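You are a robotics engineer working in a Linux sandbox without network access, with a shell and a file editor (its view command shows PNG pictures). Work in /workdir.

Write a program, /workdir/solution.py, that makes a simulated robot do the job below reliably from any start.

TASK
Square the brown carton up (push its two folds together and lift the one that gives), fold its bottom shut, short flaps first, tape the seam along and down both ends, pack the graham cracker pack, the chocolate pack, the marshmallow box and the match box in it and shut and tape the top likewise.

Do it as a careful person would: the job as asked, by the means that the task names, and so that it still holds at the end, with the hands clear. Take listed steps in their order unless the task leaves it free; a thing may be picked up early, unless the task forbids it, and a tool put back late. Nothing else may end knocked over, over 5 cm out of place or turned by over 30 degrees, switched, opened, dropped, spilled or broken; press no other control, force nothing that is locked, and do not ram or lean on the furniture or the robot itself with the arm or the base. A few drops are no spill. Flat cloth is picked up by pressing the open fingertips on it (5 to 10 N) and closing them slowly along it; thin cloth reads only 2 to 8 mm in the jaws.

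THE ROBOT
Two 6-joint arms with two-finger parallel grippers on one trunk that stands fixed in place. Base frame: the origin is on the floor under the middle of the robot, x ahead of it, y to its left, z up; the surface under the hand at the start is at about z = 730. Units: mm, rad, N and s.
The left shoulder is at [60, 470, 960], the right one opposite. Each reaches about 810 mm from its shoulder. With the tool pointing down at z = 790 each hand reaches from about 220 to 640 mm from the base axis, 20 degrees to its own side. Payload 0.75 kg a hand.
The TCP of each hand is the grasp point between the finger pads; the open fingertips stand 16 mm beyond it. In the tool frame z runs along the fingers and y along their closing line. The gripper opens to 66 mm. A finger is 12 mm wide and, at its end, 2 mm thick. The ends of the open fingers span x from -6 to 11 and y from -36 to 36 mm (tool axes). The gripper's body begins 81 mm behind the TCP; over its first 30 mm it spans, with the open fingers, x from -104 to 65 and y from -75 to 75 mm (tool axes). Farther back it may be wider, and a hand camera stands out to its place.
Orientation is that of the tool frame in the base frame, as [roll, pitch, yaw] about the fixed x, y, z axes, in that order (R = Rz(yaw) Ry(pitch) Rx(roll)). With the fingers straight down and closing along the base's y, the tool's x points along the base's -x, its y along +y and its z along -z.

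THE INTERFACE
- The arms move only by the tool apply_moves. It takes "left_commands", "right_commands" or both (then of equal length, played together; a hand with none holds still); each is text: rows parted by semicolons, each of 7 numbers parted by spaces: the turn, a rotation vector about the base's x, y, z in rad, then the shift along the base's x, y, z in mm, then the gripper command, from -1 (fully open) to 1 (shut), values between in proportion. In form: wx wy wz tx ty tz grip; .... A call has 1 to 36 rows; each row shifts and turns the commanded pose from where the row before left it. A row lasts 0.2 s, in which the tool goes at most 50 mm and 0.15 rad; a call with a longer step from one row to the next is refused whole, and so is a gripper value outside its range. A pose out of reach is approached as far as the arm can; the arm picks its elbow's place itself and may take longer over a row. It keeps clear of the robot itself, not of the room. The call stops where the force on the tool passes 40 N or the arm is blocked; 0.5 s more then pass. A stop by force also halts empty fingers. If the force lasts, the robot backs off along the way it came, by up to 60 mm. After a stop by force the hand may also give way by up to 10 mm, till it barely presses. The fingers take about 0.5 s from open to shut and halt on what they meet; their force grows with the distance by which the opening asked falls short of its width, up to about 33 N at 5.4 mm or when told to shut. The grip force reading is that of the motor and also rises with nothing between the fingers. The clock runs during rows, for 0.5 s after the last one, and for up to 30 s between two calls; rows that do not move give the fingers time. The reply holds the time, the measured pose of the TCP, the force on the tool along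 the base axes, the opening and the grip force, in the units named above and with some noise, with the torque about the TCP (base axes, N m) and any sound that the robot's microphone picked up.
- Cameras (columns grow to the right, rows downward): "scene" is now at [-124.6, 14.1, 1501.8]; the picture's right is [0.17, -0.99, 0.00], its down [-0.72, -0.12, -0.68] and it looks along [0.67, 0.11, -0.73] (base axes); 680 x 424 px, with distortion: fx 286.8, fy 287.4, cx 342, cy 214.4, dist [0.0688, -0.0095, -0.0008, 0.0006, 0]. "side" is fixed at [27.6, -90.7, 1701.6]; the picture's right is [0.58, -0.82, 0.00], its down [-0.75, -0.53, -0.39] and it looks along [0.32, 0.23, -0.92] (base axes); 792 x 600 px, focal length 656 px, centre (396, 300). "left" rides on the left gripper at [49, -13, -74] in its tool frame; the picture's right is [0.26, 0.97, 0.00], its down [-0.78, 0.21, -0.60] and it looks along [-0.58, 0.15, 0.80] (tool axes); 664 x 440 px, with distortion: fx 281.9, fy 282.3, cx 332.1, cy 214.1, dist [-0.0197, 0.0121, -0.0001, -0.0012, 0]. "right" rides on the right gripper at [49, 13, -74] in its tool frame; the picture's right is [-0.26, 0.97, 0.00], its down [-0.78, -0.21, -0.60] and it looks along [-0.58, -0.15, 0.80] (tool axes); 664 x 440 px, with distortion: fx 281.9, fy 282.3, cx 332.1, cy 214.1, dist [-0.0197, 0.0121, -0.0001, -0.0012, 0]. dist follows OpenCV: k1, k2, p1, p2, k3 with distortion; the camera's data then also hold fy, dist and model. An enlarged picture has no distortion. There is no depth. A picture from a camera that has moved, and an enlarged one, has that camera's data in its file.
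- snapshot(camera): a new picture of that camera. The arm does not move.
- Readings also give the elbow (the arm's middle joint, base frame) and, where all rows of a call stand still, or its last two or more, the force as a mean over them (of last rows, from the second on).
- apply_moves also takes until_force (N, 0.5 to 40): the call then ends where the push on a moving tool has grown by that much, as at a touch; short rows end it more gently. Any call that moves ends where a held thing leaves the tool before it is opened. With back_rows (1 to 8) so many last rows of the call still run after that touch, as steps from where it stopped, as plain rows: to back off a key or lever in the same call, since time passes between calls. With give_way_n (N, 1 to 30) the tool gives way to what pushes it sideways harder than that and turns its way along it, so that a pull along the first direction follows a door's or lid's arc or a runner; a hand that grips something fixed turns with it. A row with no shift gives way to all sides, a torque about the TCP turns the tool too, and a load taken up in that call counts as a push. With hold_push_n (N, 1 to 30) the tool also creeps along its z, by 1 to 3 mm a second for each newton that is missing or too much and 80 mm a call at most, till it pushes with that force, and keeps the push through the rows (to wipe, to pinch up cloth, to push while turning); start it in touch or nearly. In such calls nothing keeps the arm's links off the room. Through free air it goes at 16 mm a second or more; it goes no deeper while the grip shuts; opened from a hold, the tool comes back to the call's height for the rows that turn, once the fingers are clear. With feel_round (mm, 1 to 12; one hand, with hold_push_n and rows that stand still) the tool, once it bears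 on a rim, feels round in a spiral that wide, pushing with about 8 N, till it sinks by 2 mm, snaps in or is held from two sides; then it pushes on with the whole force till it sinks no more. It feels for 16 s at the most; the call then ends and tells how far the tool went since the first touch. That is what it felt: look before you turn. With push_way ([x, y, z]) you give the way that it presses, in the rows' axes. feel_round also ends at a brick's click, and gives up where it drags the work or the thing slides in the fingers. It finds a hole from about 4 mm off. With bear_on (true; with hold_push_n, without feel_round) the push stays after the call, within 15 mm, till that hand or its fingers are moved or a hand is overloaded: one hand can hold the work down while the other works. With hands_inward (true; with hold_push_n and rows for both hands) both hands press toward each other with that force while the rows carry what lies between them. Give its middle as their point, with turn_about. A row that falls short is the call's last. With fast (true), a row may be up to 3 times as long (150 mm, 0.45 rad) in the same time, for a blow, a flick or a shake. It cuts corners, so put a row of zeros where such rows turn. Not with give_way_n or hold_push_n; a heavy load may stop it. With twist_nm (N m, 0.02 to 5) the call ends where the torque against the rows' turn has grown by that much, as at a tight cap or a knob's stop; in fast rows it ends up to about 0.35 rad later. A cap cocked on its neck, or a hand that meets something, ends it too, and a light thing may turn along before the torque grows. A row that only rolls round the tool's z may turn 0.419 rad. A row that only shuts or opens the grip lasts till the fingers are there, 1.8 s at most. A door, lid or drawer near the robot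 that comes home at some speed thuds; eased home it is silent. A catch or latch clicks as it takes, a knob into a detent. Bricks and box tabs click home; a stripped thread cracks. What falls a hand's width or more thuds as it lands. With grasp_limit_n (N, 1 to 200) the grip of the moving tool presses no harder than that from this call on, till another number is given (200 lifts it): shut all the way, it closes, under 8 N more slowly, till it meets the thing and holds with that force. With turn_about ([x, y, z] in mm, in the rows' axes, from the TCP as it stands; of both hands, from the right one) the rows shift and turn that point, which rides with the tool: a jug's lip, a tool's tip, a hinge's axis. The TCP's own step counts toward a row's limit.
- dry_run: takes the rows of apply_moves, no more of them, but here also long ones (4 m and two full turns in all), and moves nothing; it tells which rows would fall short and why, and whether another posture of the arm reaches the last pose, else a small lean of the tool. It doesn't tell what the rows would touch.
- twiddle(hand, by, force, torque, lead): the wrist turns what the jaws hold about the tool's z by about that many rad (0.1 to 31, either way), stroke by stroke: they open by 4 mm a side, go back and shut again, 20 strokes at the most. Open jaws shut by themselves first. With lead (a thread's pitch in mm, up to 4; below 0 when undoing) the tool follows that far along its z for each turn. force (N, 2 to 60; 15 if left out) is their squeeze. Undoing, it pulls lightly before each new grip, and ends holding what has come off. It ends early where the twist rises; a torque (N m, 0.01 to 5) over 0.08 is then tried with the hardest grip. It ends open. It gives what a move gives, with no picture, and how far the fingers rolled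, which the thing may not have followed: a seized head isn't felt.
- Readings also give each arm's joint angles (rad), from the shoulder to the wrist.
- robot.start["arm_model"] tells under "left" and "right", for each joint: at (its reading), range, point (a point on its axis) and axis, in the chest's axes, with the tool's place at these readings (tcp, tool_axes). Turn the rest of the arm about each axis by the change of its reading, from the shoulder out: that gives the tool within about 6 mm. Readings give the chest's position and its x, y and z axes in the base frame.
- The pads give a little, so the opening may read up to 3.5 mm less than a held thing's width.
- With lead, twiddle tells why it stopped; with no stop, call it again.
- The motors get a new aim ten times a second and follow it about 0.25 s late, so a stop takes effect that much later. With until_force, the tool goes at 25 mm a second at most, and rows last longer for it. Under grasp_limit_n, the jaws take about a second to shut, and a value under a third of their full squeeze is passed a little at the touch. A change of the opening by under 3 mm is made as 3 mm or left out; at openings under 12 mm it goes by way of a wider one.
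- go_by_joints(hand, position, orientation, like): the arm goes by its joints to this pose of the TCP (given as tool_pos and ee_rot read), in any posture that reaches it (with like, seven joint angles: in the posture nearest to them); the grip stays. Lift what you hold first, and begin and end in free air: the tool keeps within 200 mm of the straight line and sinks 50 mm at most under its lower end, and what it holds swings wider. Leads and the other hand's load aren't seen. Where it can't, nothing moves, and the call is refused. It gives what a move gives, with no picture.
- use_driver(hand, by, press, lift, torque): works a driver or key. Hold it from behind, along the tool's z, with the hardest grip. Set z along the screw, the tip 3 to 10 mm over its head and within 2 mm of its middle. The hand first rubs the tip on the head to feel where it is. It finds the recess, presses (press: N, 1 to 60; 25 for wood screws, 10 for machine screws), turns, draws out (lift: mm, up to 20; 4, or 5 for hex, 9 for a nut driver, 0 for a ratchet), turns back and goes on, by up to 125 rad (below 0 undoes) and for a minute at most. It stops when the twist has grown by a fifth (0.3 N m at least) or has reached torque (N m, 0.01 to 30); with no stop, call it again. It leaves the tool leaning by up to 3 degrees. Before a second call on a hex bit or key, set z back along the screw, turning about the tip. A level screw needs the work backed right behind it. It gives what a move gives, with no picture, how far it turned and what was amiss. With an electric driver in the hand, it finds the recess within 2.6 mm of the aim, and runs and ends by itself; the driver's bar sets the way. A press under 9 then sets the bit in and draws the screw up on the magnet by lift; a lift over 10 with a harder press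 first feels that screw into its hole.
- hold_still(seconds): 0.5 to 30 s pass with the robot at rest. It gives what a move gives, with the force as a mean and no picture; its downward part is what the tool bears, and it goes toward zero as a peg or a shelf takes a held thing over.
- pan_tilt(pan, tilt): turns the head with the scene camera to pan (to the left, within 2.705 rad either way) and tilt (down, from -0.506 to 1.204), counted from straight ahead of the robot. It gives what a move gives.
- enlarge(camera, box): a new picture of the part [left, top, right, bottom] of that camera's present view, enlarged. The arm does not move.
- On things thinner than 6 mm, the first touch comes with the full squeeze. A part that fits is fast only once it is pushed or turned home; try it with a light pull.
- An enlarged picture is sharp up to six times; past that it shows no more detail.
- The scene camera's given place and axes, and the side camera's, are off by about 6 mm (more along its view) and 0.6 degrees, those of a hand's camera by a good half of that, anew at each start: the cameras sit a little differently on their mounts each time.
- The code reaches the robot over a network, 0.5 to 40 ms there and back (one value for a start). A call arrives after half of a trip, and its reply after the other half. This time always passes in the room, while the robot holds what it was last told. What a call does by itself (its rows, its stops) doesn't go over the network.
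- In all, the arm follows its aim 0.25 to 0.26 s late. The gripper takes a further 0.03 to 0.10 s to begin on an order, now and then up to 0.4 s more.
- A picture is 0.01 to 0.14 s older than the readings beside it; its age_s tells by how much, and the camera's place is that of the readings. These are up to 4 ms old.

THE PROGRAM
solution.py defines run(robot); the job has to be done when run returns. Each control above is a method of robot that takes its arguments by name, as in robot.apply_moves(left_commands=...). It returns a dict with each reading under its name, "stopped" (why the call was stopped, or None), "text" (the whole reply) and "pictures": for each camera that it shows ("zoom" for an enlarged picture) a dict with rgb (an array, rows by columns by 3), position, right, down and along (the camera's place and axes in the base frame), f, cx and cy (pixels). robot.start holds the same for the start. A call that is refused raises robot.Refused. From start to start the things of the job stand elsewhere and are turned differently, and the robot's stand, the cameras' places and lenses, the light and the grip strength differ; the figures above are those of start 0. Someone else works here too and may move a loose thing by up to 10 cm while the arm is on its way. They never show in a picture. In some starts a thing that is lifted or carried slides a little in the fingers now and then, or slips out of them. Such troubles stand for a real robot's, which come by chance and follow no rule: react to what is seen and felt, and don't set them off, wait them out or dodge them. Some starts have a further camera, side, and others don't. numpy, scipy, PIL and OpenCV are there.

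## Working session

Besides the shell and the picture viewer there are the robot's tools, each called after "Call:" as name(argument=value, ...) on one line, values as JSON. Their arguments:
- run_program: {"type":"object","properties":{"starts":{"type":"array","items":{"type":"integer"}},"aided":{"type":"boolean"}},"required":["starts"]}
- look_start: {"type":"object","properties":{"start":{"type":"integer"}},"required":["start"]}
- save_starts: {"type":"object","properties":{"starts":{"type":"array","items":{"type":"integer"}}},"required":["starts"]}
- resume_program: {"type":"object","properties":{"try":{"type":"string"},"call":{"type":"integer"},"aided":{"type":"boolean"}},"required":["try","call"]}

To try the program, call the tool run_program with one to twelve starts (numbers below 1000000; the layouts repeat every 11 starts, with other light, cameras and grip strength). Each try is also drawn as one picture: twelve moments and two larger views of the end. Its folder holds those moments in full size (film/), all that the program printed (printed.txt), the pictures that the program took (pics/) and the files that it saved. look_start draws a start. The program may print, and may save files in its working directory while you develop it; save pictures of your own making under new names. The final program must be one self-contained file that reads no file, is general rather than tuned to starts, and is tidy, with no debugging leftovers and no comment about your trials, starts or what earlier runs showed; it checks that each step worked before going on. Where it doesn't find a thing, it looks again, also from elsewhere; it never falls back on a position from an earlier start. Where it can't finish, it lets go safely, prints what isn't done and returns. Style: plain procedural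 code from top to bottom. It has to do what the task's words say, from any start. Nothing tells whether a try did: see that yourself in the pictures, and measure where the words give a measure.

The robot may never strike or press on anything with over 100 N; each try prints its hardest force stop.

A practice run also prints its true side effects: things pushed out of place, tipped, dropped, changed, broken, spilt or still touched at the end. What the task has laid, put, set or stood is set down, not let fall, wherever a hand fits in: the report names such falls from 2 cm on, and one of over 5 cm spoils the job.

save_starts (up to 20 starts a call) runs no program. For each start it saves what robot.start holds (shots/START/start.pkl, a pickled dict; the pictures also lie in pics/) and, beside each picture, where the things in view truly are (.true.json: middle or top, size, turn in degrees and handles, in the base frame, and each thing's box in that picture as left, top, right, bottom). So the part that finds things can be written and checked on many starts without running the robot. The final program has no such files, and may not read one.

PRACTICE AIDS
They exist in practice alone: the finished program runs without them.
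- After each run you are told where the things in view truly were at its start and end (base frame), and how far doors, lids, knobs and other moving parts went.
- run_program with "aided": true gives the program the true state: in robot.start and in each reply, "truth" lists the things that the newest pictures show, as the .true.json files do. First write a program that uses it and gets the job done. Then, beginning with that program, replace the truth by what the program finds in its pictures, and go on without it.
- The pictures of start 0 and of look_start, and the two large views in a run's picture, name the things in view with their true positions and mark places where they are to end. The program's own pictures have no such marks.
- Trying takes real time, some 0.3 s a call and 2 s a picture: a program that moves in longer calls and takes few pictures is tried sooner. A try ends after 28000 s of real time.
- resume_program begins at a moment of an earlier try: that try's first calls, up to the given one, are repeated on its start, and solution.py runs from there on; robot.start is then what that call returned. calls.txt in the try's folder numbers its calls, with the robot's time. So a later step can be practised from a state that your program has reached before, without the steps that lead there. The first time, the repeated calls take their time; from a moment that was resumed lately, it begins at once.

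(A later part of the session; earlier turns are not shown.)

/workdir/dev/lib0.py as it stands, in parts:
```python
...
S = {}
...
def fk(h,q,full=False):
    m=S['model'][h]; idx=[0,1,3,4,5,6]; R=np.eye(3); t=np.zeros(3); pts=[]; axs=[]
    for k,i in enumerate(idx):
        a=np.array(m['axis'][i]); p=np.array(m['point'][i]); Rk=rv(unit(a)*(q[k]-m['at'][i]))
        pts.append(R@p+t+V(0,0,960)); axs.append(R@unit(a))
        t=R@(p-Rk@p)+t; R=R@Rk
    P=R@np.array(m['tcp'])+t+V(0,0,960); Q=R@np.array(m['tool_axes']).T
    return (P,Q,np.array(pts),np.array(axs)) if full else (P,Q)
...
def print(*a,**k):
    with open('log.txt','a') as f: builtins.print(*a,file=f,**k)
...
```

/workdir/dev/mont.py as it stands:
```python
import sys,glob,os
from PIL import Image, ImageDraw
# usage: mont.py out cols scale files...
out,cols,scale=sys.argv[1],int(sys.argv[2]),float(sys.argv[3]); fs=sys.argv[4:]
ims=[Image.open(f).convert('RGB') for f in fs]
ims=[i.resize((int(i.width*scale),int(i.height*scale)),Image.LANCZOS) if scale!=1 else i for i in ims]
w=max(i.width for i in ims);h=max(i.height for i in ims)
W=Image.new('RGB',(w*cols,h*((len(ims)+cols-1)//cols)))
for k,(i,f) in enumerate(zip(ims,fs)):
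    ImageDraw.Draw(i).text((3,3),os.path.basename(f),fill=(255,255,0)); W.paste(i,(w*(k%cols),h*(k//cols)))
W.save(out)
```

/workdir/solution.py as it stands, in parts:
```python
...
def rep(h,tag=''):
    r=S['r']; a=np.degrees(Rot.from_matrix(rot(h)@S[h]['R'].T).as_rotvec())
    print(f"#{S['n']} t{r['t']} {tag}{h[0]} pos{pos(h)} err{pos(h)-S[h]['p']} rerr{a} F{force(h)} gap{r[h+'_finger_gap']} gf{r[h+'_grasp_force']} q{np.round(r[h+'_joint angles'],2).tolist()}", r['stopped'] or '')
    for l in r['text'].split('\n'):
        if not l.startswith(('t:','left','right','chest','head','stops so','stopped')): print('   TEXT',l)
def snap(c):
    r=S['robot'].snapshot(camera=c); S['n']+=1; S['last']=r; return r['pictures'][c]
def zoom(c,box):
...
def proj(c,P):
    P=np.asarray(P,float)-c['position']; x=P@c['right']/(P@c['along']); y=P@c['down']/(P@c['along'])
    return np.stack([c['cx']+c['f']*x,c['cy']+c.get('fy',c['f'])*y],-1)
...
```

View /workdir/start0/pics/000_scene.png

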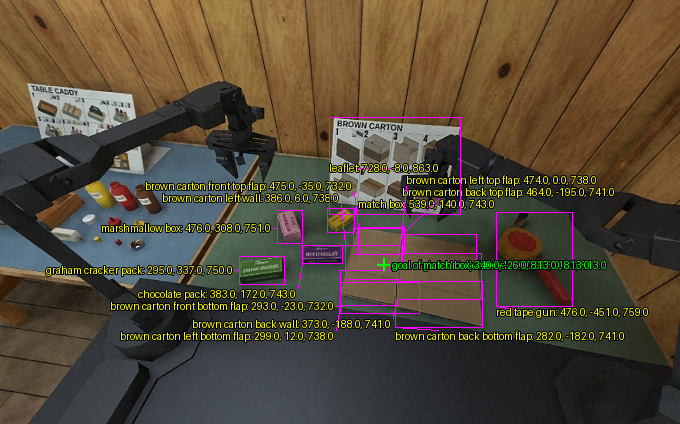

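```bash
cd /workdir && ls pics shots/0 shots/0/pics runs/011_start9 runs/011_start9/* | head -100 && python3 -c "
import json
d=json.load(open('shots/0/pics/000_scene.true.json'))
for t in (d if isinstance(d,list) else d.get('things',d)): print(t)
" | cut -c1-400
```

```text
runs/011_start9/calls.txt
runs/011_start9/film.png
runs/011_start9/log.txt
runs/011_start9/printed.txt
runs/011_start9/solution.py

pics:
all_scene.png
m.png
m2.png

runs/011_start9:
calls.txt
film
film.png
log.txt
pics
printed.txt
solution.py

runs/011_start9/film:
00_0s.png
01_0s.png
02_5s.png
03_5s.png
04_5s.png
05_6s.png
06_6s.png
07_12s.png
08_12s.png
09_12s.png
10_16s.png
11_16s.png

runs/011_start9/pics:
000_left.json
000_left.png
000_right.json
000_right.png
000_scene.json
000_scene.png
000_side.json
000_side.png
007_scene.json
007_scene.png
008_zoom.json
008_zoom.png
010_zoom.json
010_zoom.png
012_zoom.json
012_zoom.png
014_zoom.json
014_zoom.png
016_zoom.json
016_zoom.png
019_zoom.json
019_zoom.png
021_zoom.json
021_zoom.png
023_zoom.json
023_zoom.png
025_zoom.json
025_zoom.png

shots/0:
pics
start.pkl

shots/0/pics:
000_left.json
000_left.png
000_left.true.json
000_right.json
000_right.png
000_right.true.json
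000_scene.json
000_scene.png
000_scene.true.json
000_side.json
000_side.png
000_side.true.json
{'name': 'brown carton', 'centre': [384.0, -29.0, 732.0], 'size': [230.0, 101.0, 4.0], 'yaw': -94.0, 'tilt': 0, 'foot_top_z': [730.0, 733.0]}
{'name': 'graham cracker pack', 'centre': [295.0, 337.0, 750.0], 'size': [125.0, 55.0, 40.0], 'yaw': -72.0, 'tilt': 0, 'foot_top_z': [730.0, 770.0], 'box': [239, 256, 284, 284]}
{'name': 'brown carton inside', 'top': [340.0, -26.0, 813.0], 'size': [218.0, 148.0], 'yaw': -94.0}
{'name': 'chocolate pack', 'centre': [383.0, 172.0, 743.0], 'size': [125.0, 50.0, 26.0], 'yaw': -79.0, 'tilt': 0, 'foot_top_z': [730.0, 756.0], 'box': [302, 245, 342, 263]}
{'name': 'marshmallow box', 'centre': [476.0, 308.0, 751.0], 'size': [105.0, 56.0, 42.0], 'yaw': -150.0, 'tilt': 0, 'foot_top_z': [730.0, 772.0], 'box': [277, 210, 302, 243]}
{'name': 'match box', 'centre': [539.0, 140.0, 743.0], 'size': [85.0, 48.0, 26.0], 'yaw': 140.0, 'tilt': 0, 'foot_top_z': [730.0, 756.0], 'box': [327, 208, 354, 232]}
{'name': 'brown carton back wall', 'centre': [373.0, -188.0, 741.0], 'moves': 'turns', 'axis': [-1.0, 0.07, 0.0], 'pivot': [365.0, -303.0, 739.0], 'now': 178.0, 'shut_open': [90.0, 0.0], 'box': [397, 253, 481, 299]}
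{'name': 'brown carton back top flap', 'centre': [464.0, -195.0, 741.0], 'handles': [[496.0, -197.0, 741.0]], 'moves': 'turns', 'axis': [0.07, 1.0, 0.0], 'pivot': [424.0, -192.0, 741.0], 'now': 0.0, 'shut_open': [90.0, 0.0], 'box': [402, 234, 476, 267]}
{'name': 'brown carton left wall', 'centre': [386.0, 6.0, 738.0], 'moves': 'turns', 'axis': [-1.0, 0.07, 0.0], 'pivot': [381.0, -74.0, 739.0], 'now': 2.0, 'shut_open': [90.0, 0.0], 'box': [345, 245, 401, 279]}
{'name': 'brown carton front top flap', 'centre': [475.0, -35.0, 732.0], 'handles': [[507.0, -37.0, 732.0]], 'moves': 'turns', 'axis': [-0.07, -1.0, 0.0], 'pivot': [435.0, -32.0, 732.0], 'now': 0.0, 'shut_open': [90.0, 0.0], 'box': [358, 227, 404, 254]}
{'name': 'brown carton left top flap', 'centre': [474.0, 0.0, 738.0], 'handles': [[506.0, -2.0, 738.0]], 'moves': 'turns', 'axis': [0.07, 1.0, -0.03], 'pivot': [433.0, 3.0, 738.0], 'now': 0.0, 'shut_open': [90.0, 0.0], 'box': [353, 228, 402, 254]}
{'name': 'brown carton back bottom flap', 'centre': [282.0, -182.0, 741.0], 'handles': [[247.0, -217.0, 741.0]], 'moves': 'turns', 'axis': [-0.07, -1.0, 0.0], 'pivot': [323.0, -185.0, 741.0], 'now': 0.0, 'shut_open': [90.0, 0.0], 'box': [395, 281, 482, 327]}
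{'name': 'brown carton front bottom flap', 'centre': [293.0, -23.0, 732.0], 'handles': [[263.0, 17.0, 732.0]], 'moves': 'turns', 'axis': [0.07, 1.0, 0.0], 'pivot': [334.0, -25.0, 732.0], 'now': 0.0, 'shut_open': [90.0, 0.0], 'box': [340, 282, 419, 313]}
{'name': 'brown carton left bottom flap', 'centre': [299.0, 12.0, 738.0], 'handles': [[265.0, -11.0, 739.0]], 'moves': 'turns', 'axis': [-0.07, -1.0, 0.03], 'pivot': [340.0, 9.0, 738.0], 'now': 0.0, 'shut_open': [90.0, 0.0], 'box': [340, 270, 397, 305]}
{'name': 'leaflet', 'centre': [728.0, -8.0, 863.0], 'size': [420.0, 193.0, 265.0], 'yaw': -90.0, 'tilt': 0, 'foot_top_z': [730.0, 995.0], 'box': [329, 117, 460, 214]}
{'name': 'red tape gun', 'centre': [476.0, -451.0, 759.0], 'size': [307.0, 125.0, 58.0], 'yaw': 14.0, 'tilt': 0, 'foot_top_z': [730.0, 788.0], 'handles': [[389.0, -491.0, 759.0]], 'box': [496, 212, 572, 306]}
```

```bash
cd /workdir && ls runs; for r in runs/00[1-9]*; do echo $r; ls $r/pics | grep zoom.png | tr '\n' ' '; echo; done; cat runs/011_start9/solution.py | tail -50; cat runs/010_start9/log.txt | cut -c1-200 | tail -30
```

```text
002_start0
003_start0
004_start0
005_start0
006_start0
007_start0
008_start0
009_start0
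010_start9
011_start9
012_start0
012_start5
012_start8
runs/002_start0

runs/003_start0
003_zoom.png 004_zoom.png 005_zoom.png 006_zoom.png 007_zoom.png 
runs/004_start0

runs/005_start0
004_zoom.png 008_zoom.png 012_zoom.png 016_zoom.png 022_zoom.png 026_zoom.png 
runs/006_start0
004_zoom.png 007_zoom.png 010_zoom.png 013_zoom.png 015_zoom.png 018_zoom.png 020_zoom.png 
runs/007_start0
010_zoom.png 018_zoom.png 020_zoom.png 023_zoom.png 025_zoom.png 027_zoom.png 029_zoom.png 032_zoom.png 034_zoom.png 037_zoom.png 
runs/008_start0
006_zoom.png 010_zoom.png 014_zoom.png 018_zoom.png 023_zoom.png 027_zoom.png 029_zoom.png 
runs/009_start0
020_zoom.png 022_zoom.png 040_zoom.png 042_zoom.png 062_zoom.png 064_zoom.png 082_zoom.png 085_zoom.png 
def joints(h): return np.array(S['r'][h+'_joint angles'])[[0,1,3,4,5,6]]
import builtins
def print(*a,**k):
    with open('log.txt','a') as f: builtins.print(*a,file=f,**k)
def tip(h): return pos(h)+16*rot(h)[:,2]
def tp(p,R): return np.asarray(p,float)-16*R[:,2]
Z=V(0,0,1)
def brief():
    o=[]
    for t in S['last'].get('truth',[]):
        n=t['name'].replace('brown carton','')
        if n=='': o.append(f"C{t['centre']} yaw{t['yaw']} tilt{t['tilt']}")
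        elif 'now' in t: o.append(f"{''.join(w[0] for w in n.split())}={t['now']:g}")
        elif 'gun' in n: o.append(f"gun{t['centre']} yaw{t['yaw']} tilt{t['tilt']}")
    print('   T',' '.join(o))
def look(P=(380,-60,830),w=260,cam='scene'):
    if cam not in S: S[cam]=snap(cam)
    c=S[cam]; u,v=proj(c,P); H,W=c['rgb'].shape[:2]; h=w*H/W
    u=np.clip(u,w/2,W-w/2); v=np.clip(v,h/2,H-h/2)
    z=zoom(cam,[u-w/2,v-h/2,u+w/2,v+h/2]); brief(); return z
def rel(h,d,**k): return go(**{h:(S[h]['p']+np.asarray(d,float),)},**k)
def servo_down(h,z):
    for i in range(6):
        d=tip(h)[2]-z
        if d<0.4: break
        rel(h,-Z*d*(0.7 if d>3 else 0.9),quiet=True)
def G(gap): return 1-2*gap/66
def near(h,p,z,y):
    best=None
    for s in (1,-1):
        R=frame(z,s*np.asarray(y)); q,e=ik(h,p,R,joints(h)); c=abs(q[5]-joints(h)[5])+e
        if best is None or c<best[0]: best=(c,R)
    return best[1]
def tilted(d,t): return -Z*np.cos(np.radians(t))+d*np.sin(np.radians(t))
def run(robot):
    init(robot)
    C=V(338,14,730); e=Rz(-93)@V(1,0,0); n=np.cross(Z,e)
    RL=frame(tilted(e,28),-e); RR=frame(tilted(-e,28),-e)
    L=C-124*e; Rp=C+298*e
    go(left=(tp(L+100*Z,RL),RL,G(3)), right=(tp(Rp+100*Z,RR),RR,G(17)))
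    go(left=(tp(L+25*Z,RL),), right=(tp(Rp+25*Z,RR),))
    go(left=(tp(L-3*Z,RL),), right=(tp(Rp-5*Z,RR),),step=10); print(tip('left'),tip('right'))
    for k in range(10):
        go(left=(S['left']['p']+(e*3 if k<6 else 0),),right=(S['right']['p']-e*5,))
        if force('right')@e>22: break
    look(C+275*e,100)
    H=C+115*e+3.5*Z; F0=H+160*e+5.6*Z; c0=S['right']['p'].copy()
    for th in (6,12,20,30,45,60,75,90):
        a=np.radians(th); P=H+(160*np.cos(a))*e+160*np.sin(a)*Z
        go(right=(c0+P-F0+e*min(10,th/3),),step=10); print(tip('right')-P); look(C+80*e+60*Z,220)
#20 t18.6 l pos[347.9 138.3 748.1] err[0.2 0.4 0. ] rerr[-0.  -0.1  0. ] F[-0.5  3.2  4.6] gap0.0 gf0.1 q[0.75, 0.59, 0.0, 1.9, 0.52, 0.5, 1.84] 
   T C[343.0, 12.0, 738.0] yaw-93.0 tilt3 lw=2.1 lbf=0 bw=177.9 ltf=0 bbf=0 fbf=0 ftf=0 btf=-0 gun[511.0, -470.0, 759.0] yaw7.0 tilt0
#23 t21.0 r pos[ 322.7 -284.6  745.2] err[0.7 6.  1.3] rerr[ 0.6 -0.2  0.2] F[4.5 7.5 2.3] gap0.0 gf0.1 q[0.36, 0.43, 0.0, 2.42, 1.48, 0.43, 0.62] 
h 5 5.2107150997162535
#37 t31.6 l pos[351.6 143.  747.8] err[ 0.4  0.9 -0.1] rerr[ 0.1 -0.2 -0. ] F[-1.7  5.   6.4] gap0.0 gf0.1 q[0.74, 0.59, 0.0, 1.9, 0.51, 0.51, 1.84] 
#37 t31.6 r pos[ 323.1 -270.5  745.5] err[ -0.3 -11.1   0.2] rerr[-0.6  0.3 -1.5] F[ -9.6 -21.5  18.8] gap0.8 gf1.8 q[0.43, 0.42, 0.0, 2.4, 1.44, 0.37, 0.78] 
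0.06981617462918166
   T C[347.0, 16.0, 733.0] yaw-93.0 tilt0 lw=2 lbf=0 bw=178 ltf=0 bbf=0 fbf=0 ftf=0 btf=0 gun[511.0, -470.0, 759.0] yaw7.0 tilt0
#39 t33.4 r pos[ 320.7 -268.7  758. ] err[ -2.9 -12.3 -12.3] rerr[-1.7  1.5 -1.4] F[  1.  -12.2  -5.3] gap0.0 gf0.2 q[0.45, 0.37, 0.0, 2.39, 1.23, 0.38, 1.02] 
#39 t33.4 l pos[352.4 144.  747.9] err[1.2 1.9 0. ] rerr[ 0.2 -0.1  0. ] F[-1.8  6.4  7.8] gap0.0 gf0.1 q[0.73, 0.59, 0.0, 1.9, 0.51, 0.51, 1.84] 
   T C[347.0, 17.0, 736.0] yaw-94.0 tilt2 lw=2 lbf=0 ltf=0 bw=178 bbf=0 fbf=0 ftf=0 btf=0 gun[511.0, -470.0, 759.0] yaw7.0 tilt0
#42 t35.7 r pos[ 323.7 -284.2  745.5] err[1.7 6.4 1.6] rerr[0.4 0.2 0. ] F[2.4 6.6 1.4] gap0.0 gf0.1 q[0.37, 0.42, 0.0, 2.41, 1.44, 0.41, 0.7] 
h 2 2.3920915666842575
#55 t45.6 l pos[355.  146.9 747.7] err[ 0.7  0.7 -0.1] rerr[ 0.1 -0.   0. ] F[-1.2  5.3  4.7] gap0.0 gf0.1 q[0.72, 0.59, 0.0, 1.91, 0.5, 0.51, 1.84] 
#55 t45.6 r pos[ 324.7 -266.8  745.6] err[ -0.3 -11.   -0.1] rerr[-0.3  0.3 -1.2] F[ -9.2 -20.9  19.8] gap0.8 gf2.5 q[0.45, 0.42, 0.0, 2.39, 1.45, 0.35, 0.8] 
0.1494403026578084
   T C[351.0, 20.0, 732.0] yaw-93.0 tilt0 lw=2 lbf=0 ltf=0 bw=178 bbf=0 fbf=0 ftf=0 btf=0 gun[511.0, -470.0, 759.0] yaw7.0 tilt0
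#57 t47.4 r pos[ 321.1 -265.   758.4] err[ -4.1 -12.2 -12.3] rerr[-1.5  1.5 -1.2] F[  0.9 -10.4  -4.4] gap0.0 gf0.1 q[0.46, 0.37, 0.0, 2.39, 1.23, 0.36, 1.05] 
#57 t47.4 l pos[355.3 147.6 747.9] err[1.  1.4 0.1] rerr[0.1 0.1 0.1] F[-1.3  5.2  6.2] gap0.0 gf0.1 q[0.72, 0.59, 0.0, 1.91, 0.5, 0.51, 1.84] 
   T C[351.0, 21.0, 736.0] yaw-93.0 tilt2 lw=2 lbf=0 ltf=0 bw=178 bbf=0 fbf=0 ftf=0 btf=0 gun[511.0, -470.0, 759.0] yaw7.0 tilt0
#60 t49.7 r pos[ 323.7 -281.9  745.6] err[1.7 8.7 1.7] rerr[ 0.9 -0.1  0.3] F[3.3 8.3 0.8] gap0.0 gf0.0 q[0.38, 0.42, 0.0, 2.42, 1.48, 0.4, 0.68] 
h 6.5 6.156648158061557
#73 t59.2 l pos[360.1 153.4 747.8] err[5.8 7.2 0. ] rerr[ 0.4 -0.1  0.4] F[ 1.  13.7 11.3] gap0.0 gf0.0 q[0.71, 0.58, 0.0, 1.91, 0.49, 0.51, 1.84] 
#73 t59.2 r pos[ 327.  -260.   749.1] err[  2.5 -17.4   1.7] rerr[-0.8 -0.1 -1.9] F[ -9.4 -31.4  20.7] gap0.3 gf0.8 q[0.48, 0.41, 0.0, 2.38, 1.43, 0.34, 0.87] 
3.603537863823476
   T C[355.0, 27.0, 732.0] yaw-94.0 tilt0 lw=2 lbf=0 ltf=0 bw=178 bbf=0 fbf=0 ftf=0 btf=0 gun[511.0, -470.0, 759.0] yaw7.0 tilt0
#75 t61.0 r pos[ 321.6 -258.4  755.9] err[ -3.1 -18.7 -16.5] rerr[-2.3  1.9 -1.6] F[ -0.4 -19.2  -3.8] gap0.0 gf0.0 q[0.49, 0.38, 0.0, 2.37, 1.2, 0.35, 1.12] 
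#75 t61.0 l pos[360.2 153.7 747.9] err[5.9 7.5 0.1] rerr[ 0.4 -0.1  0.4] F[ 1.1 12.3  7.4] gap0.0 gf0.1 q[0.7, 0.58, 0.0, 1.91, 0.49, 0.51, 1.84] 
   T C[353.0, 28.0, 732.0] yaw-94.0 tilt0 lw=4.1 lbf=0 ltf=0 bw=175.9 bbf=0 fbf=0 ftf=0 btf=0 gun[511.0, -470.0, 759.0] yaw7.0 tilt0
#78 t63.6 r pos[ 323.4 -282.7  745.6] err[1.4 7.9 1.7] rerr[ 0.6 -0.1  0.8] F[3.  6.6 0.2] gap0.0 gf0.2 q[0.4, 0.41, 0.0, 2.43, 1.51, 0.36, 0.68] 
```

```bash
cd /workdir && python3 dev/mont.py pics/m.png 2 1.0 runs/003_start0/pics/00[3-6]_zoom.png
```

```text
(no output)
```

View /workdir/pics/m.png

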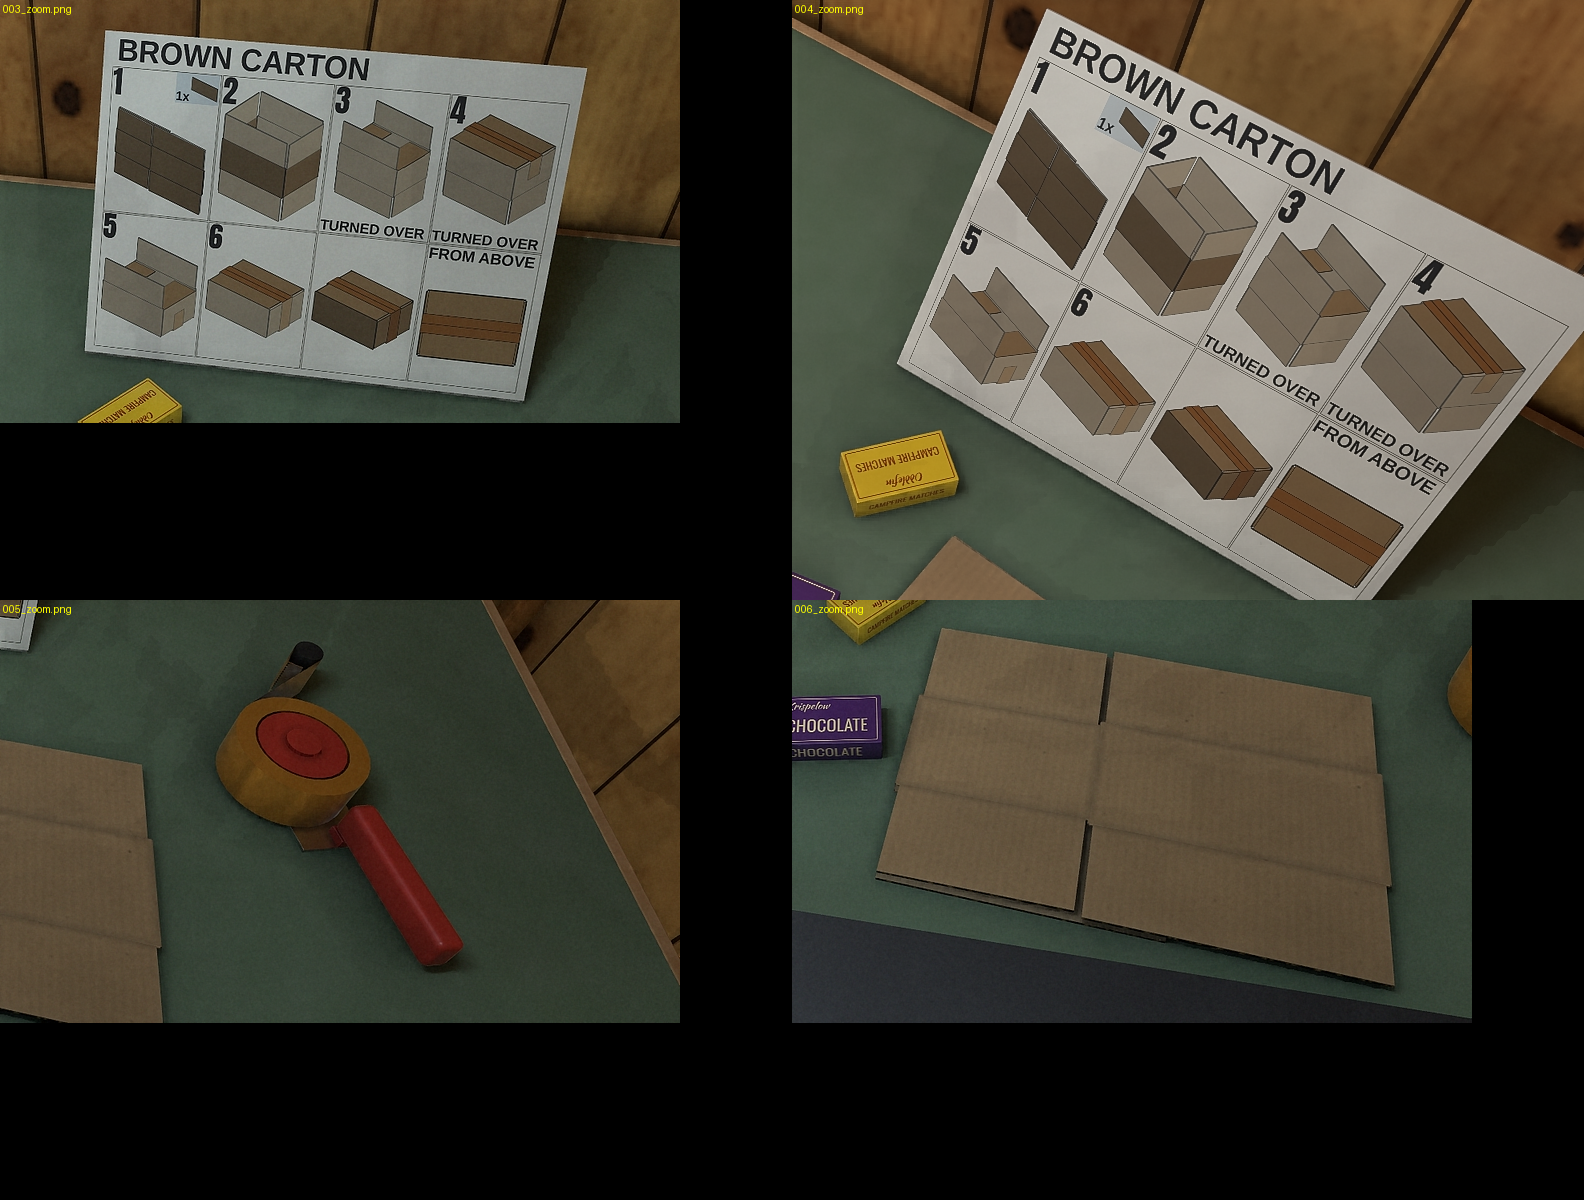

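```bash
cd /workdir && cat dev/fit1.py; python3 - <<'E'
import pickle
D,m=pickle.load(open('runs/012_start0/ident.pkl','rb'))
import pprint; pprint.pprint(m,width=200)
E
```

```text
exec(open('/workdir/dev/lib0.py').read().split('import builtins')[0])
from scipy.optimize import least_squares
from PIL import ImageDraw
np.set_printoptions(precision=2)
W=Image.new('RGB',(6*260,6*150),'white'); d=ImageDraw.Draw(W); row=0
for s in (0,5,8):
    D,M=pickle.load(open(f'runs/012_start{s}/ident.pkl','rb')); S['model']=M
    for h in('left','right'):
        X=[x for x in D if x[0]==h]
        qc=np.array([x[1] for x in X]);qm=np.array([x[2] for x in X]); e=(qc-qm); dq=np.diff(qm,axis=0)
        Js=[];tau=[];Rs=[]
        for x in X:
            P,Q,pts,axs=fk(h,x[2],True); J=np.vstack([np.cross(axs,P-pts).T/1000,axs.T]); Js.append(np.linalg.inv(J)); tau.append(-J.T@np.r_[x[4],x[5]]); Rs.append(Q)
        Js=np.array(Js);tau=np.array(tau);Rs=np.array(Rs)
        def E(p): return e+np.einsum('nij,nj->ni',Js,np.c_[np.tile(p[:3],(len(e),1)),Rs@p[3:6]])
        def res(p): return ((E(p)-tau*p[6:12]-p[12:18])*[3,3,3,1,1,1]).ravel()
        p=least_squares(res,np.zeros(18)).x; ee=E(p)*1000
        print(s,h,'off',p[:6]*1000,'kp',1/p[6:12],'bias',p[12:]*1000,'rms',(res(p).reshape(-1,6)/[3,3,3,1,1,1]).std(0)*1000)
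        for j in range(6):
            a=ee[1:,j][dq[:,j]>.008]; m=ee[1:,j][dq[:,j]<-.008]
            print('  %.1f(%.1f)/%.1f(%.1f)'%(a.mean(),a.std(),m.mean(),m.std()),end=';')
            x0,y0=j*260+130,row*150+75; d.line([x0-120,y0,x0+120,y0],fill='gray'); d.line([x0,y0-70,x0,y0+70],fill='gray')
            for k in range(len(dq)):
                x=x0+np.clip(dq[k,j]*3000,-120,120); y=y0-np.clip(ee[k+1,j]*2,-70,70); d.ellipse([x-2,y-2,x+2,y+2],fill=['red','green','blue','black'][(k+1)//30])
        print(); row+=1
W.save('pics/m.png')
{'left': {'at': [0.38572, -0.01431, 0.0, 1.63293, -0.00122, 1.53502, 0.38345],
          'axis': [[0.0, 0.0, -1.0], [0.3763, 0.9265, 0.0], [0.0, 0.0, 0.0], [0.3763, 0.9265, 0.0], [-0.9254, 0.3759, 0.0478], [0.3764, 0.9265, 0.0012], [0.0107, -0.0056, 0.9999]],
          'point': [[60.0, 470.0, -48.0], [60.0, 470.0, 0.0], [60.0, 470.0, 0.0], [111.2, 449.2, 300.8], [296.3, 374.0, 291.3], [388.8, 336.5, 286.5], [387.7, 337.0, 181.8]],
          'range': [[-3.05433, 3.05433], [-1.81514, 1.22173], [0.0, 0.0], [0.03491, 3.10669], [-3.05433, 3.05433], [-1.8326, 2.19911], [-3.05433, 3.05433]],
          'slides': [False, False, False, False, False, False, False],
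          'tcp': [386.8, 337.6, 86.8],
          'tool_axes': [[-1.0, 0.0015, 0.0099], [0.0016, 1.0, 0.0056], [-0.0099, 0.0056, -0.9999]]},
 'right': {'at': [0.80879, 0.51784, 0.0, 1.14476, -0.00175, 1.49226, 0.80809],
           'axis': [[0.0, 0.0, 1.0], [-0.7235, 0.6903, 0.0], [0.0, 0.0, 0.0], [-0.7235, 0.6903, 0.0], [0.6874, 0.7204, -0.0917], [-0.7236, 0.6902, -0.0017], [-0.008, -0.0108, -0.9999]],
           'point': [[60.0, -470.0, -48.1], [60.0, -470.0, 0.0], [60.0, -470.0, 0.0], [198.2, -325.1, 231.2], [335.7, -181.0, 212.8], [404.5, -109.0, 203.7], [403.6, -110.1, 98.9]],
           'range': [[-3.05433, 3.05433], [-1.81514, 1.22173], [0.0, 0.0], [0.03491, 3.10669], [-3.05433, 3.05433], [-1.8326, 2.19911], [-3.05433, 3.05433]],
           'slides': [False, False, False, False, False, False, False],
           'tcp': [402.9, -111.2, 3.9],
           'tool_axes': [[-1.0, -0.0001, 0.0072], [-0.0001, 0.9999, -0.0108], [-0.0072, -0.0108, -0.9999]]}}
```

```bash
cd /workdir && cat > dev/kin.py <<'E'
import numpy as np
from scipy.spatial.transform import Rotation

HANDS = ('left', 'right')
X, Y, Z = np.eye(3)
SHOULDER = {'left': np.array([60., 470., 960.]), 'right': np.array([60., -470., 960.])}
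JOINT_SIGN = {'left': np.array([-1, 1, 1, -1, 1, -1]), 'right': np.ones(6)}
JOINT_LOW = np.array([-3.03, -1.79, 0.06, -3.03, -1.81, -3.03])
JOINT_HIGH = np.array([3.03, 1.20, 3.08, 3.03, 2.17, 3.03])
UPPER_ARM, ELBOW_LEAN, FOREARM, WRIST = 305.85, 0.196, 300., 199.7
TOOL_IN_WRIST = np.array([[0., 0., 1.], [0., 1., 0.], [-1., 0., 0.]])


def vec(*a):
    return np.array(a, float)


def unit(v):
    return np.asarray(v, float) / np.linalg.norm(v)


def about(axis, angle):
    """Rotation by an angle in rad about a unit axis."""
    x, y, z = axis
    k = np.array([[0, -z, y], [z, 0, -x], [-y, x, 0]])
    return np.eye(3) + np.sin(angle) * k + (1 - np.cos(angle)) * k @ k


def turn(axis, degrees):
    return about(axis, np.radians(degrees))


def rotvec(R):
    return Rotation.from_matrix(R).as_rotvec()


def wrap(a):
    return (a + np.pi) % (2 * np.pi) - np.pi


def forward(hand, q):
    upper = about(Z, q[0]) @ about(Y, q[1] + ELBOW_LEAN)
    fore = about(Z, q[0]) @ about(Y, q[1] + q[2] - np.pi / 2)
    R = fore @ about(X, q[3]) @ about(Y, q[4]) @ about(X, q[5]) @ TOOL_IN_WRIST
    return SHOULDER[hand] + UPPER_ARM * upper[:, 2] + FOREARM * fore[:, 0] + WRIST * R[:, 2], R


def inverse(hand, p, R, like):
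    """Joint angles for a pose, in the posture nearest to `like`; None where there are none."""
    w = p - WRIST * R[:, 2] - SHOULDER[hand]
    d = np.linalg.norm(w)
    if not 120 < d < UPPER_ARM + FOREARM - 3:
        return None
    heading = np.arctan2(w[1], w[0])
    lean = np.arctan2(np.hypot(w[0], w[1]), w[2])
    at_shoulder = np.arccos((UPPER_ARM ** 2 + d * d - FOREARM ** 2) / (2 * UPPER_ARM * d))
    at_elbow = np.arccos((UPPER_ARM ** 2 + FOREARM ** 2 - d * d) / (2 * UPPER_ARM * FOREARM))
    q1 = lean - at_shoulder - ELBOW_LEAN
    q2 = np.pi - at_elbow + ELBOW_LEAN
    M = (about(Z, heading) @ about(Y, q1 + q2 - np.pi / 2)).T @ R @ TOOL_IN_WRIST.T
    q4 = np.arccos(np.clip(M[0, 0], -1, 1))
    q3, q5 = np.arctan2(M[1, 0], -M[2, 0]), np.arctan2(M[0, 1], M[0, 2])
    options = []
    for wrist in (vec(q3, q4, q5), vec(q3 + np.pi, -q4, q5 + np.pi)):
        wrist = like[3:] + wrap(wrist - like[3:])
        options.append((np.abs(wrist - like[3:]).sum(), np.r_[heading, q1, q2, wrist]))
    q = min(options, key=lambda o: o[0])[1]
    return q if np.all(q > JOINT_LOW) and np.all(q < JOINT_HIGH) else None
E
cat > dev/fit2.py <<'E'
exec(open('/workdir/dev/lib0.py').read().split('import builtins')[0])
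import kin
np.set_printoptions(precision=2)
rows={j:[] for j in range(6)}
for s in (0,5,8):
    D,M=pickle.load(open(f'runs/012_start{s}/ident.pkl','rb')); S['model']=M
    for h in('left','right'):
        Xs=[x for x in D if x[0]==h]; sg=kin.JOINT_SIGN[h]
        x=Xs[5]; P,Q=fk(h,x[2]); P2,Q2=kin.forward(h,x[2]*sg); print(P-P2,kin.rotvec(Q@Q2.T)*1000, (kin.inverse(h,P,Q,x[2]*sg)-x[2]*sg)*1000, (x[3]-x[2])*1000)
        qc=np.array([x[1] for x in Xs]);qm=np.array([x[2] for x in Xs]); e=(qc-qm); dq=np.diff(qm,axis=0)
        Js=[];tau=[];Rs=[]
        for x in Xs:
            P,Q,pts,axs=fk(h,x[2],True); J=np.vstack([np.cross(axs,P-pts).T/1000,axs.T]); Js.append(np.linalg.inv(J)); tau.append(-J.T@np.r_[x[4],x[5]]); Rs.append(Q)
        Js=np.array(Js);tau=np.array(tau);Rs=np.array(Rs)
        def E(p): return e+np.einsum('nij,nj->ni',Js,np.c_[np.tile(p[:3],(len(e),1)),Rs@p[3:6]])
        def res(p): return ((E(p)-tau*p[6:12]-p[12:18])*[3,3,3,1,1,1]).ravel()
        from scipy.optimize import least_squares
        p=least_squares(res,np.zeros(18)).x; ee=E(p)*1000*sg; dq=dq*sg; q=qm*sg
        for k in range(1,len(q)):
            P,Q=kin.forward(h,q[k]); u=np.array([np.cos(q[k,0]),np.sin(q[k,0]),0])
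            re=305.85*np.sin(q[k,1]+.196); rw=(P-200*Q[:,2]-kin.SHOULDER[h])@u; rt=(P-100*Q[:,2]-kin.SHOULDER[h])@u
            for j in range(6):
                if abs(dq[k-1,j])>.006: rows[j].append((s,h=='left',np.sign(dq[k-1,j]),abs(dq[k-1,j]),re,rw,rt,ee[k,j]))
for j in range(6):
    A=np.array(rows[j],float)
    for sg in (1,-1):
        B=A[A[:,2]==sg]; F=np.c_[np.ones(len(B)),B[:,4]/100,B[:,6]/100,np.minimum(B[:,3],.05)*20]
        c=np.linalg.lstsq(F,B[:,7],rcond=None)[0]; r=B[:,7]-F@c
        print(j,sg,len(B),'mean',B[:,7].mean().round(1),'sd',B[:,7].std().round(1),c,'res',r.std().round(1),np.array([r[(B[:,0]==s)&(B[:,1]==h)].mean() for s in(0,5,8) for h in(0,1)]))
E
PYTHONPATH=dev python3 dev/fit2.py
```

```text
[ 0.09 -0.    0.05] [-0.09 -0.74  0.82] [-0.12 -0.18  0.18  0.71 -0.53 -1.4 ] [ 0.9  -1.06  0.99 -1.44 -1.41  0.76]
[ 0.   -0.04 -0.1 ] [ 0.1  -0.73 -0.74] [ 0.15 -0.15  0.72 -0.68 -1.02  1.33] [ 0.06 -0.55  1.13  0.61 -0.52 -1.56]
[ 0.02  0.01 -0.03] [ 0.03 -0.8   0.77] [-0.25 -0.21  0.47  0.89 -0.84 -1.61] [-0.79  0.06 -0.8   1.42  0.11 -1.48]
[ 0.07  0.11 -0.02] [ 0.19 -0.77 -0.73] [ 0.26  0.07  0.03 -0.58 -0.66  1.37] [ 0.96 -0.15 -0.48 -0.26 -0.24 -0.7 ]
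[ 0.05  0.04 -0.04] [ 0.14 -0.69  0.83] [-0.16 -0.06  0.33  0.89 -0.64 -1.57] [-0.31 -0.56 -0.37 -2.53  0.87  1.61]
[ 0.08 -0.02  0.04] [ 0.09 -0.9  -0.74] [ 0.1  -0.25  0.37 -0.79 -0.68  1.33] [-0.58 -1.15  0.41  0.06  0.12 -2.3 ]
0 1 207 mean 3.5 sd 2.8 [ 5.18 -0.27 -0.39  0.33] res 2.8 [ 0.32 -0.49  1.35  1.87 -0.76 -2.58]
0 -1 151 mean -2.8 sd 2.7 [-3.46 -0.95  0.52 -0.49] res 2.7 [ 0.63 -0.13 -0.36  1.5   0.11 -1.62]
1 1 136 mean 3.4 sd 4.6 [10.55 -4.94 -0.36  2.16] res 3.4 [-1.64 -2.47  0.54 -0.62  3.82 -0.8 ]
1 -1 152 mean -29.6 sd 7.7 [-8.6  -6.56 -4.   -1.32] res 3.9 [-1.22  1.37 -1.02 -2.31  2.52  0.89]
2 1 203 mean -1.3 sd 4.6 [-1.18  1.11 -0.85  3.16] res 4.4 [ 1.19  0.73  1.42  3.1  -2.99 -3.43]
2 -1 191 mean -19.5 sd 5.0 [-13.78  -0.18  -0.72  -3.98] res 4.7 [ 4.1   1.52 -1.15 -0.77 -0.21 -4.04]
3 1 198 mean 4.1 sd 5.1 [-5.68 -2.59  2.76  3.98] res 4.8 [ 3.8  -1.44  2.93 -0.25 -1.2  -3.73]
3 -1 223 mean -4.5 sd 5.7 [ 0.16  3.49 -1.68 -3.33] res 5.4 [ 5.52 -1.76  3.16 -0.79  0.18 -4.58]
4 1 222 mean 10.3 sd 4.4 [11.55  2.35 -1.51  2.64] res 4.2 [ 2.23  0.24 -0.12 -1.09 -0.26 -0.91]
4 -1 201 mean -0.3 sd 4.4 [ 4.59  0.14 -0.74 -3.55] res 4.2 [ 1.34  1.55 -0.64 -0.85 -1.17 -0.01]
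5 1 249 mean 5696.5 sd 3854.2 [7438.89  236.45 -464.13 -292.97] res 3846.7 [-3541.16  5449.47  2445.71  2974.52 -2179.92 -5321.9 ]
5 -1 199 mean 5513.4 sd 3834.7 [6606.    591.66 -465.54  -30.54] res 3829.0 [-3368.69  5602.65  2679.97  3102.97 -1955.25 -5191.2 ]
```

```bash
cd /workdir && cat > dev/core.py <<'E'


# ---------------------------------------------------------------- moving the arms

TABLE = 730.
TIP = 16.
DOWN = np.diag([-1., 1., -1.])
state = {}


class Trouble(Exception):
    """A step cannot be done."""


def frame(z, y):
    """Tool orientation with the fingers along z, closing as nearly along y as can be."""
    z = unit(z)
    y = unit(y - z * (y @ z))
    return np.column_stack([np.cross(y, z), y, z])


def leaning(toward, degrees):
    """Finger direction: down, with the tips ahead in a level direction."""
    return -Z * np.cos(np.radians(degrees)) + toward * np.sin(np.radians(degrees))


def tip_pose(hand):
    """Where the fingertips' end is read to be, and the tool's orientation."""
    reading = state['reading']
    R = Rotation.from_euler('xyz', reading[hand + '_ee_rot']).as_matrix()
    return np.array(reading[hand + '_tool_pos']) + TIP * R[:, 2], R


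def tip(hand):
    return tip_pose(hand)[0]


def force(hand):
    return np.array(state['reading'][hand + '_contact_force'])


def gap(hand):
    return state['reading'][hand + '_finger_gap']


def joints(hand):
    rough = np.array(state['reading'][hand + '_joint angles'])[[0, 1, 3, 4, 5, 6]] * JOINT_SIGN[hand]
    p, R = tip_pose(hand)
    fine = inverse(hand, p - TIP * R[:, 2], R, rough)
    return rough if fine is None or np.abs(fine - rough).max() > 0.05 else fine


def aim(hand):
    """The fingertip pose that the hand was last sent to."""
    p, R = forward(hand, state[hand]['q'])
    return p + TIP * R[:, 2], R


def with_play(hand):
    """The joint command that brings a joint to its aim against friction and sag."""
    arm = state[hand]
    q = arm['q']
    p, R = forward(hand, q)
    elbow = UPPER_ARM * np.sin(q[1] + ELBOW_LEAN) / 100
    load = np.linalg.norm((p - 100 * R[:, 2] - SHOULDER[hand])[:2]) / 100
    up = vec(3.5, 11.5 - 4.9 * elbow - 0.4 * load, -1.5, 4, 10, 4) / 1000
    down = vec(-3, -9.5 - 6.5 * elbow - 4 * load, -19, -4, 0, -4) / 1000
    return np.clip(q + arm['trim'] + (up + down) / 2 + arm['way'] * (up - down) / 2, JOINT_LOW, JOINT_HIGH)


def next_row(hand):
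    arm = state[hand]
    p, R = forward(hand, with_play(hand))
    row = np.r_[rotvec(R @ arm['sent'][1].T), p - arm['sent'][0], np.clip(1 - arm['gap'] / 33, -1, 1)]
    arm['sent'] = p, R
    return ' '.join('%.5f' % v for v in row)


def take_over(hand):
    """Carry on from where the hand has come to rest."""
    p, R = tip_pose(hand)
    state[hand].update(q=joints(hand), way=np.zeros(6), trim=np.zeros(6), sent=(p - TIP * R[:, 2], R))


def send(rows, **options):
    """Play rows for one or both hands; True unless the robot stopped them."""
    for first in range(0, len(next(iter(rows.values()))), 36):
        commands = {hand + '_commands': ';'.join(r[first:first + 36]) for hand, r in rows.items()}
        state['reading'] = state['robot'].apply_moves(**commands, **options)
        if state['reading']['stopped']:
            for hand in rows:
                take_over(hand)
            return False
    return True


def plan(paths, step, start=None):
    """Joint angles, row by row, along straight lines through fingertip poses; None if out of reach."""
    q = {hand: state[hand]['q'] if start is None else start[hand] for hand in paths}
    planned = {hand: [] for hand in paths}
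    for k in range(max(len(path) for path in paths.values())):
        legs, count = {}, 1
        for hand, path in paths.items():
            p, R = forward(hand, q[hand])
            p = p + TIP * R[:, 2]
            goal, attitude = path[min(k, len(path) - 1)]
            legs[hand] = p, R, goal - p, rotvec(attitude @ R.T)
            count = max(count, np.linalg.norm(goal - p) / step, np.linalg.norm(legs[hand][3]) * 330 / step)
        count = int(np.ceil(count - 1e-3))
        for hand, (p, R, shift, spin) in legs.items():
            for part in np.arange(1, count + 1) / count:
                attitude = Rotation.from_rotvec(spin * part).as_matrix() @ R
                q[hand] = inverse(hand, p + shift * part - TIP * attitude[:, 2], attitude, q[hand])
                if q[hand] is None:
                    return None
                planned[hand].append(q[hand])
    return planned


def play(planned, **options):
    rows = {hand: [] for hand in planned}
    for hand, path in planned.items():
        arm = state[hand]
        for q in path:
            change = q - arm['q']
            arm['way'] = np.clip(arm['way'] + change / 0.001, -1, 1)
            arm['trim'] = arm['trim'] * np.exp(-np.abs(change).max() / 0.5)
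            arm['q'] = q
            rows[hand].append(next_row(hand))
    return send(rows, **options)


def move(left=None, right=None, step=30., **options):
    """Move one or both hands through fingertip poses (position, orientation), in step with each other."""
    paths = {hand: path if isinstance(path, list) else [path]
             for hand, path in zip(HANDS, (left, right)) if path is not None}
    planned = plan(paths, step)
    if planned is None:
        raise Trouble('a pose is out of reach')
    return play(planned, **options)


def go(hand, path, step=30., **options):
    return move(**{hand: path}, step=step, **options)


def shift(hand, by, step=30.):
    p, R = aim(hand)
    return go(hand, (p + by, R), step)


def settle(*hands, within=1.0):
    """Trim the joint commands of free hands till the tips read where they were sent."""
    for _ in range(5):
        rows = {}
        for hand in hands:
            arm = state[hand]
            if np.linalg.norm(tip(hand) - aim(hand)[0]) < within:
                continue
            error = np.clip(arm['q'] - joints(hand), -0.03, 0.03)
            off = np.abs(error) > vec(1, 1, 1.3, 3, 2.5, 8) * within / 1000
            onward = error * arm['way'] > 0
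            arm['trim'] = arm['trim'] + off * error * np.where(onward, 0.9, 0.4)
            arm['way'] = np.where(off, np.sign(error), arm['way'])
            rows[hand] = [next_row(hand)]
        if not rows or not send(rows):
            return


def jaws(left=None, right=None, **options):
    """Set the openings, in mm."""
    rows = {}
    for hand, opening in zip(HANDS, (left, right)):
        if opening is not None:
            state[hand]['gap'] = opening
            rows[hand] = [next_row(hand)]
    return send(rows, **options)


def swing(hand, q, step=0.07):
    """Go to a posture along a straight line in joint space."""
    start = state[hand]['q']
    count = max(1, int(np.ceil(np.abs(q - start).max() / step)))
    while True:
        path = [start + (q - start) * k / count for k in range(count + 1)]
        poses = [forward(hand, j) for j in path]
        if all(np.linalg.norm(a[0] - b[0]) < 32 and np.linalg.norm(rotvec(a[1] @ b[1].T)) < 0.11
               for a, b in zip(poses, poses[1:])):
            return play({hand: path[1:]})
        count += 1 + count // 4


def begin(robot):
    state.update(robot=robot, reading=robot.start)
    for hand in HANDS:
        reading = state['reading']
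        state['reading'] = robot.go_by_joints(hand=hand, position=list(np.add(reading[hand + '_tool_pos'], 3 * Z)),
                                              orientation=list(reading[hand + '_ee_rot']))
        state[hand] = {'gap': 66. if gap(hand) > 63 else max(gap(hand) - 8, 0)}
        take_over(hand)
        state[hand]['sent'] = (np.add(reading[hand + '_tool_pos'], 3 * Z),
                               Rotation.from_euler('xyz', reading[hand + '_ee_rot']).as_matrix())
E
cat > dev/dbg.py <<'E'


# ---- dev only
import builtins, pickle, time
np.set_printoptions(precision=1, suppress=True, linewidth=200)
def log(*a):
    with open('log.txt','a') as f: builtins.print(*a,file=f)
def rep(h,tag=''):
    r=state['reading']; p,R=tip_pose(h); a,Ra=aim(h)
    log(f"t{r['t']} {tag} {h[0]} tip{p} err{p-a} rerr{np.degrees(rotvec(R@Ra.T))} F{force(h)} gap{gap(h)}", r.get('stopped') or '')
    text()
def text():
    for l in state['reading'].get('text','').split('\n'):
        if l and not l.startswith(('t:','left','right','chest','head','stops so','stopped')): log('   TEXT',l[:200])
def qs(h): log('  q',h,np.round(joints(h),2).tolist())
def dsnap(c):
    r=state['robot'].snapshot(camera=c); state['last']=r; return r['pictures'][c]
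def dproj(c,P):
    P=np.asarray(P,float)-c['position']; x=P@c['right']/(P@c['along']); y=P@c['down']/(P@c['along'])
    return np.stack([c['cx']+c['f']*x,c['cy']+c.get('fy',c['f'])*y],-1)
def truth(name):
    for t in state.get('last',state['robot'].start).get('truth',[]):
        if t['name']==name: return t
def brief(tag=''):
    o=[]
    for t in state['last'].get('truth',[]):
        n=t['name'].replace('brown carton','')
        if n=='': o.append(f"C{[int(v) for v in t['centre']]} yaw{t['yaw']:g} tilt{t['tilt']:g}")
        elif 'now' in t: o.append(f"{''.join(w[0] for w in n.split())}={t['now']:.0f}")
        elif 'gun' in n: o.append(f"gun{[int(v) for v in t['centre']]} yaw{t['yaw']:g} tilt{t['tilt']:g}")
    log('   T',tag,' '.join(o))
def dlook(P=(400,-60,830),w=300,cam='scene',tag=''):
    if cam in HANDS or 'cam'+cam not in state: state['cam'+cam]=state['robot'].start['pictures'][cam] if cam in state['robot'].start.get('pictures',{}) and cam not in HANDS else dsnap(cam)
    c=state['cam'+cam]; u,v=dproj(c,P); H,W=c['rgb'].shape[:2]; h=w*H/W
    u=np.clip(u,w/2,W-w/2); v=np.clip(v,h/2,H-h/2)
    r=state['robot'].enlarge(camera=cam,box=[int(b) for b in (u-w/2,v-h/2,u+w/2,v+h/2)]); state['last']=r; brief(tag); return r['pictures']['zoom']
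def near(h,p,z,y):
    best=None
    for s in (1,-1):
        R=frame(z,s*np.asarray(y)); q=inverse(h,p-TIP*R[:,2],R,state[h]['q'])
        if q is None: continue
        c=np.abs(q-state[h]['q'])[3:].sum()
        if best is None or c<best[0]: best=(c,R)
    return best[1]
E
cat > dev/mk.sh <<'E'
#!/bin/bash
cd /workdir; cat dev/kin.py dev/core.py dev/dbg.py "$@" > solution.py; python3 -m py_compile solution.py
E
chmod +x dev/mk.sh
cat > dev/e2.py <<'E'
def run(robot):
    begin(robot); rng=np.random.default_rng(1)
    move(left=(vec(400,200,850),DOWN),right=(vec(400,-200,850),DOWN)); rep('left'); rep('right')
    for k in range(14):
        sc=(40,3,1.5,10)[k%4]; w={}
        for h,s in zip(HANDS,(1,-1)):
            w[h]=(vec(420,220*s,860)+rng.normal(size=3)*sc,turn(X,-s*25)@DOWN) if k%4==0 else (aim(h)[0]+rng.normal(size=3)*sc,aim(h)[1])
        move(**w); a=[tip(h)-aim(h)[0] for h in HANDS]; t=state['reading']['t']
        settle(*HANDS); log(sc,*a,'->',*[tip(h)-aim(h)[0] for h in HANDS],round(state['reading']['t']-t,1))
E
dev/mk.sh dev/e2.py
cat > dev/last.sh <<'E'
#!/bin/bash
# usage: last.sh cols scale pattern ; env W N M R
cd /workdir; R=${R:-$(ls -d runs/* | sort | tail -1)}; echo $R
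cat $R/log.txt 2>/dev/null | cut -c1-${W:-190} | tail -${N:-200}; grep -A12 Traceback $R/printed.txt 2>/dev/null | tail -8
F=$(ls $R/pics/*.png | grep -v /000_ | grep -E "${3:-zoom}" | tail -${M:-24}); [ -n "$F" ] && python3 dev/mont.py pics/m.png ${1:-3} ${2:-0.7} $F; true
E
```

```text
(no output)
```

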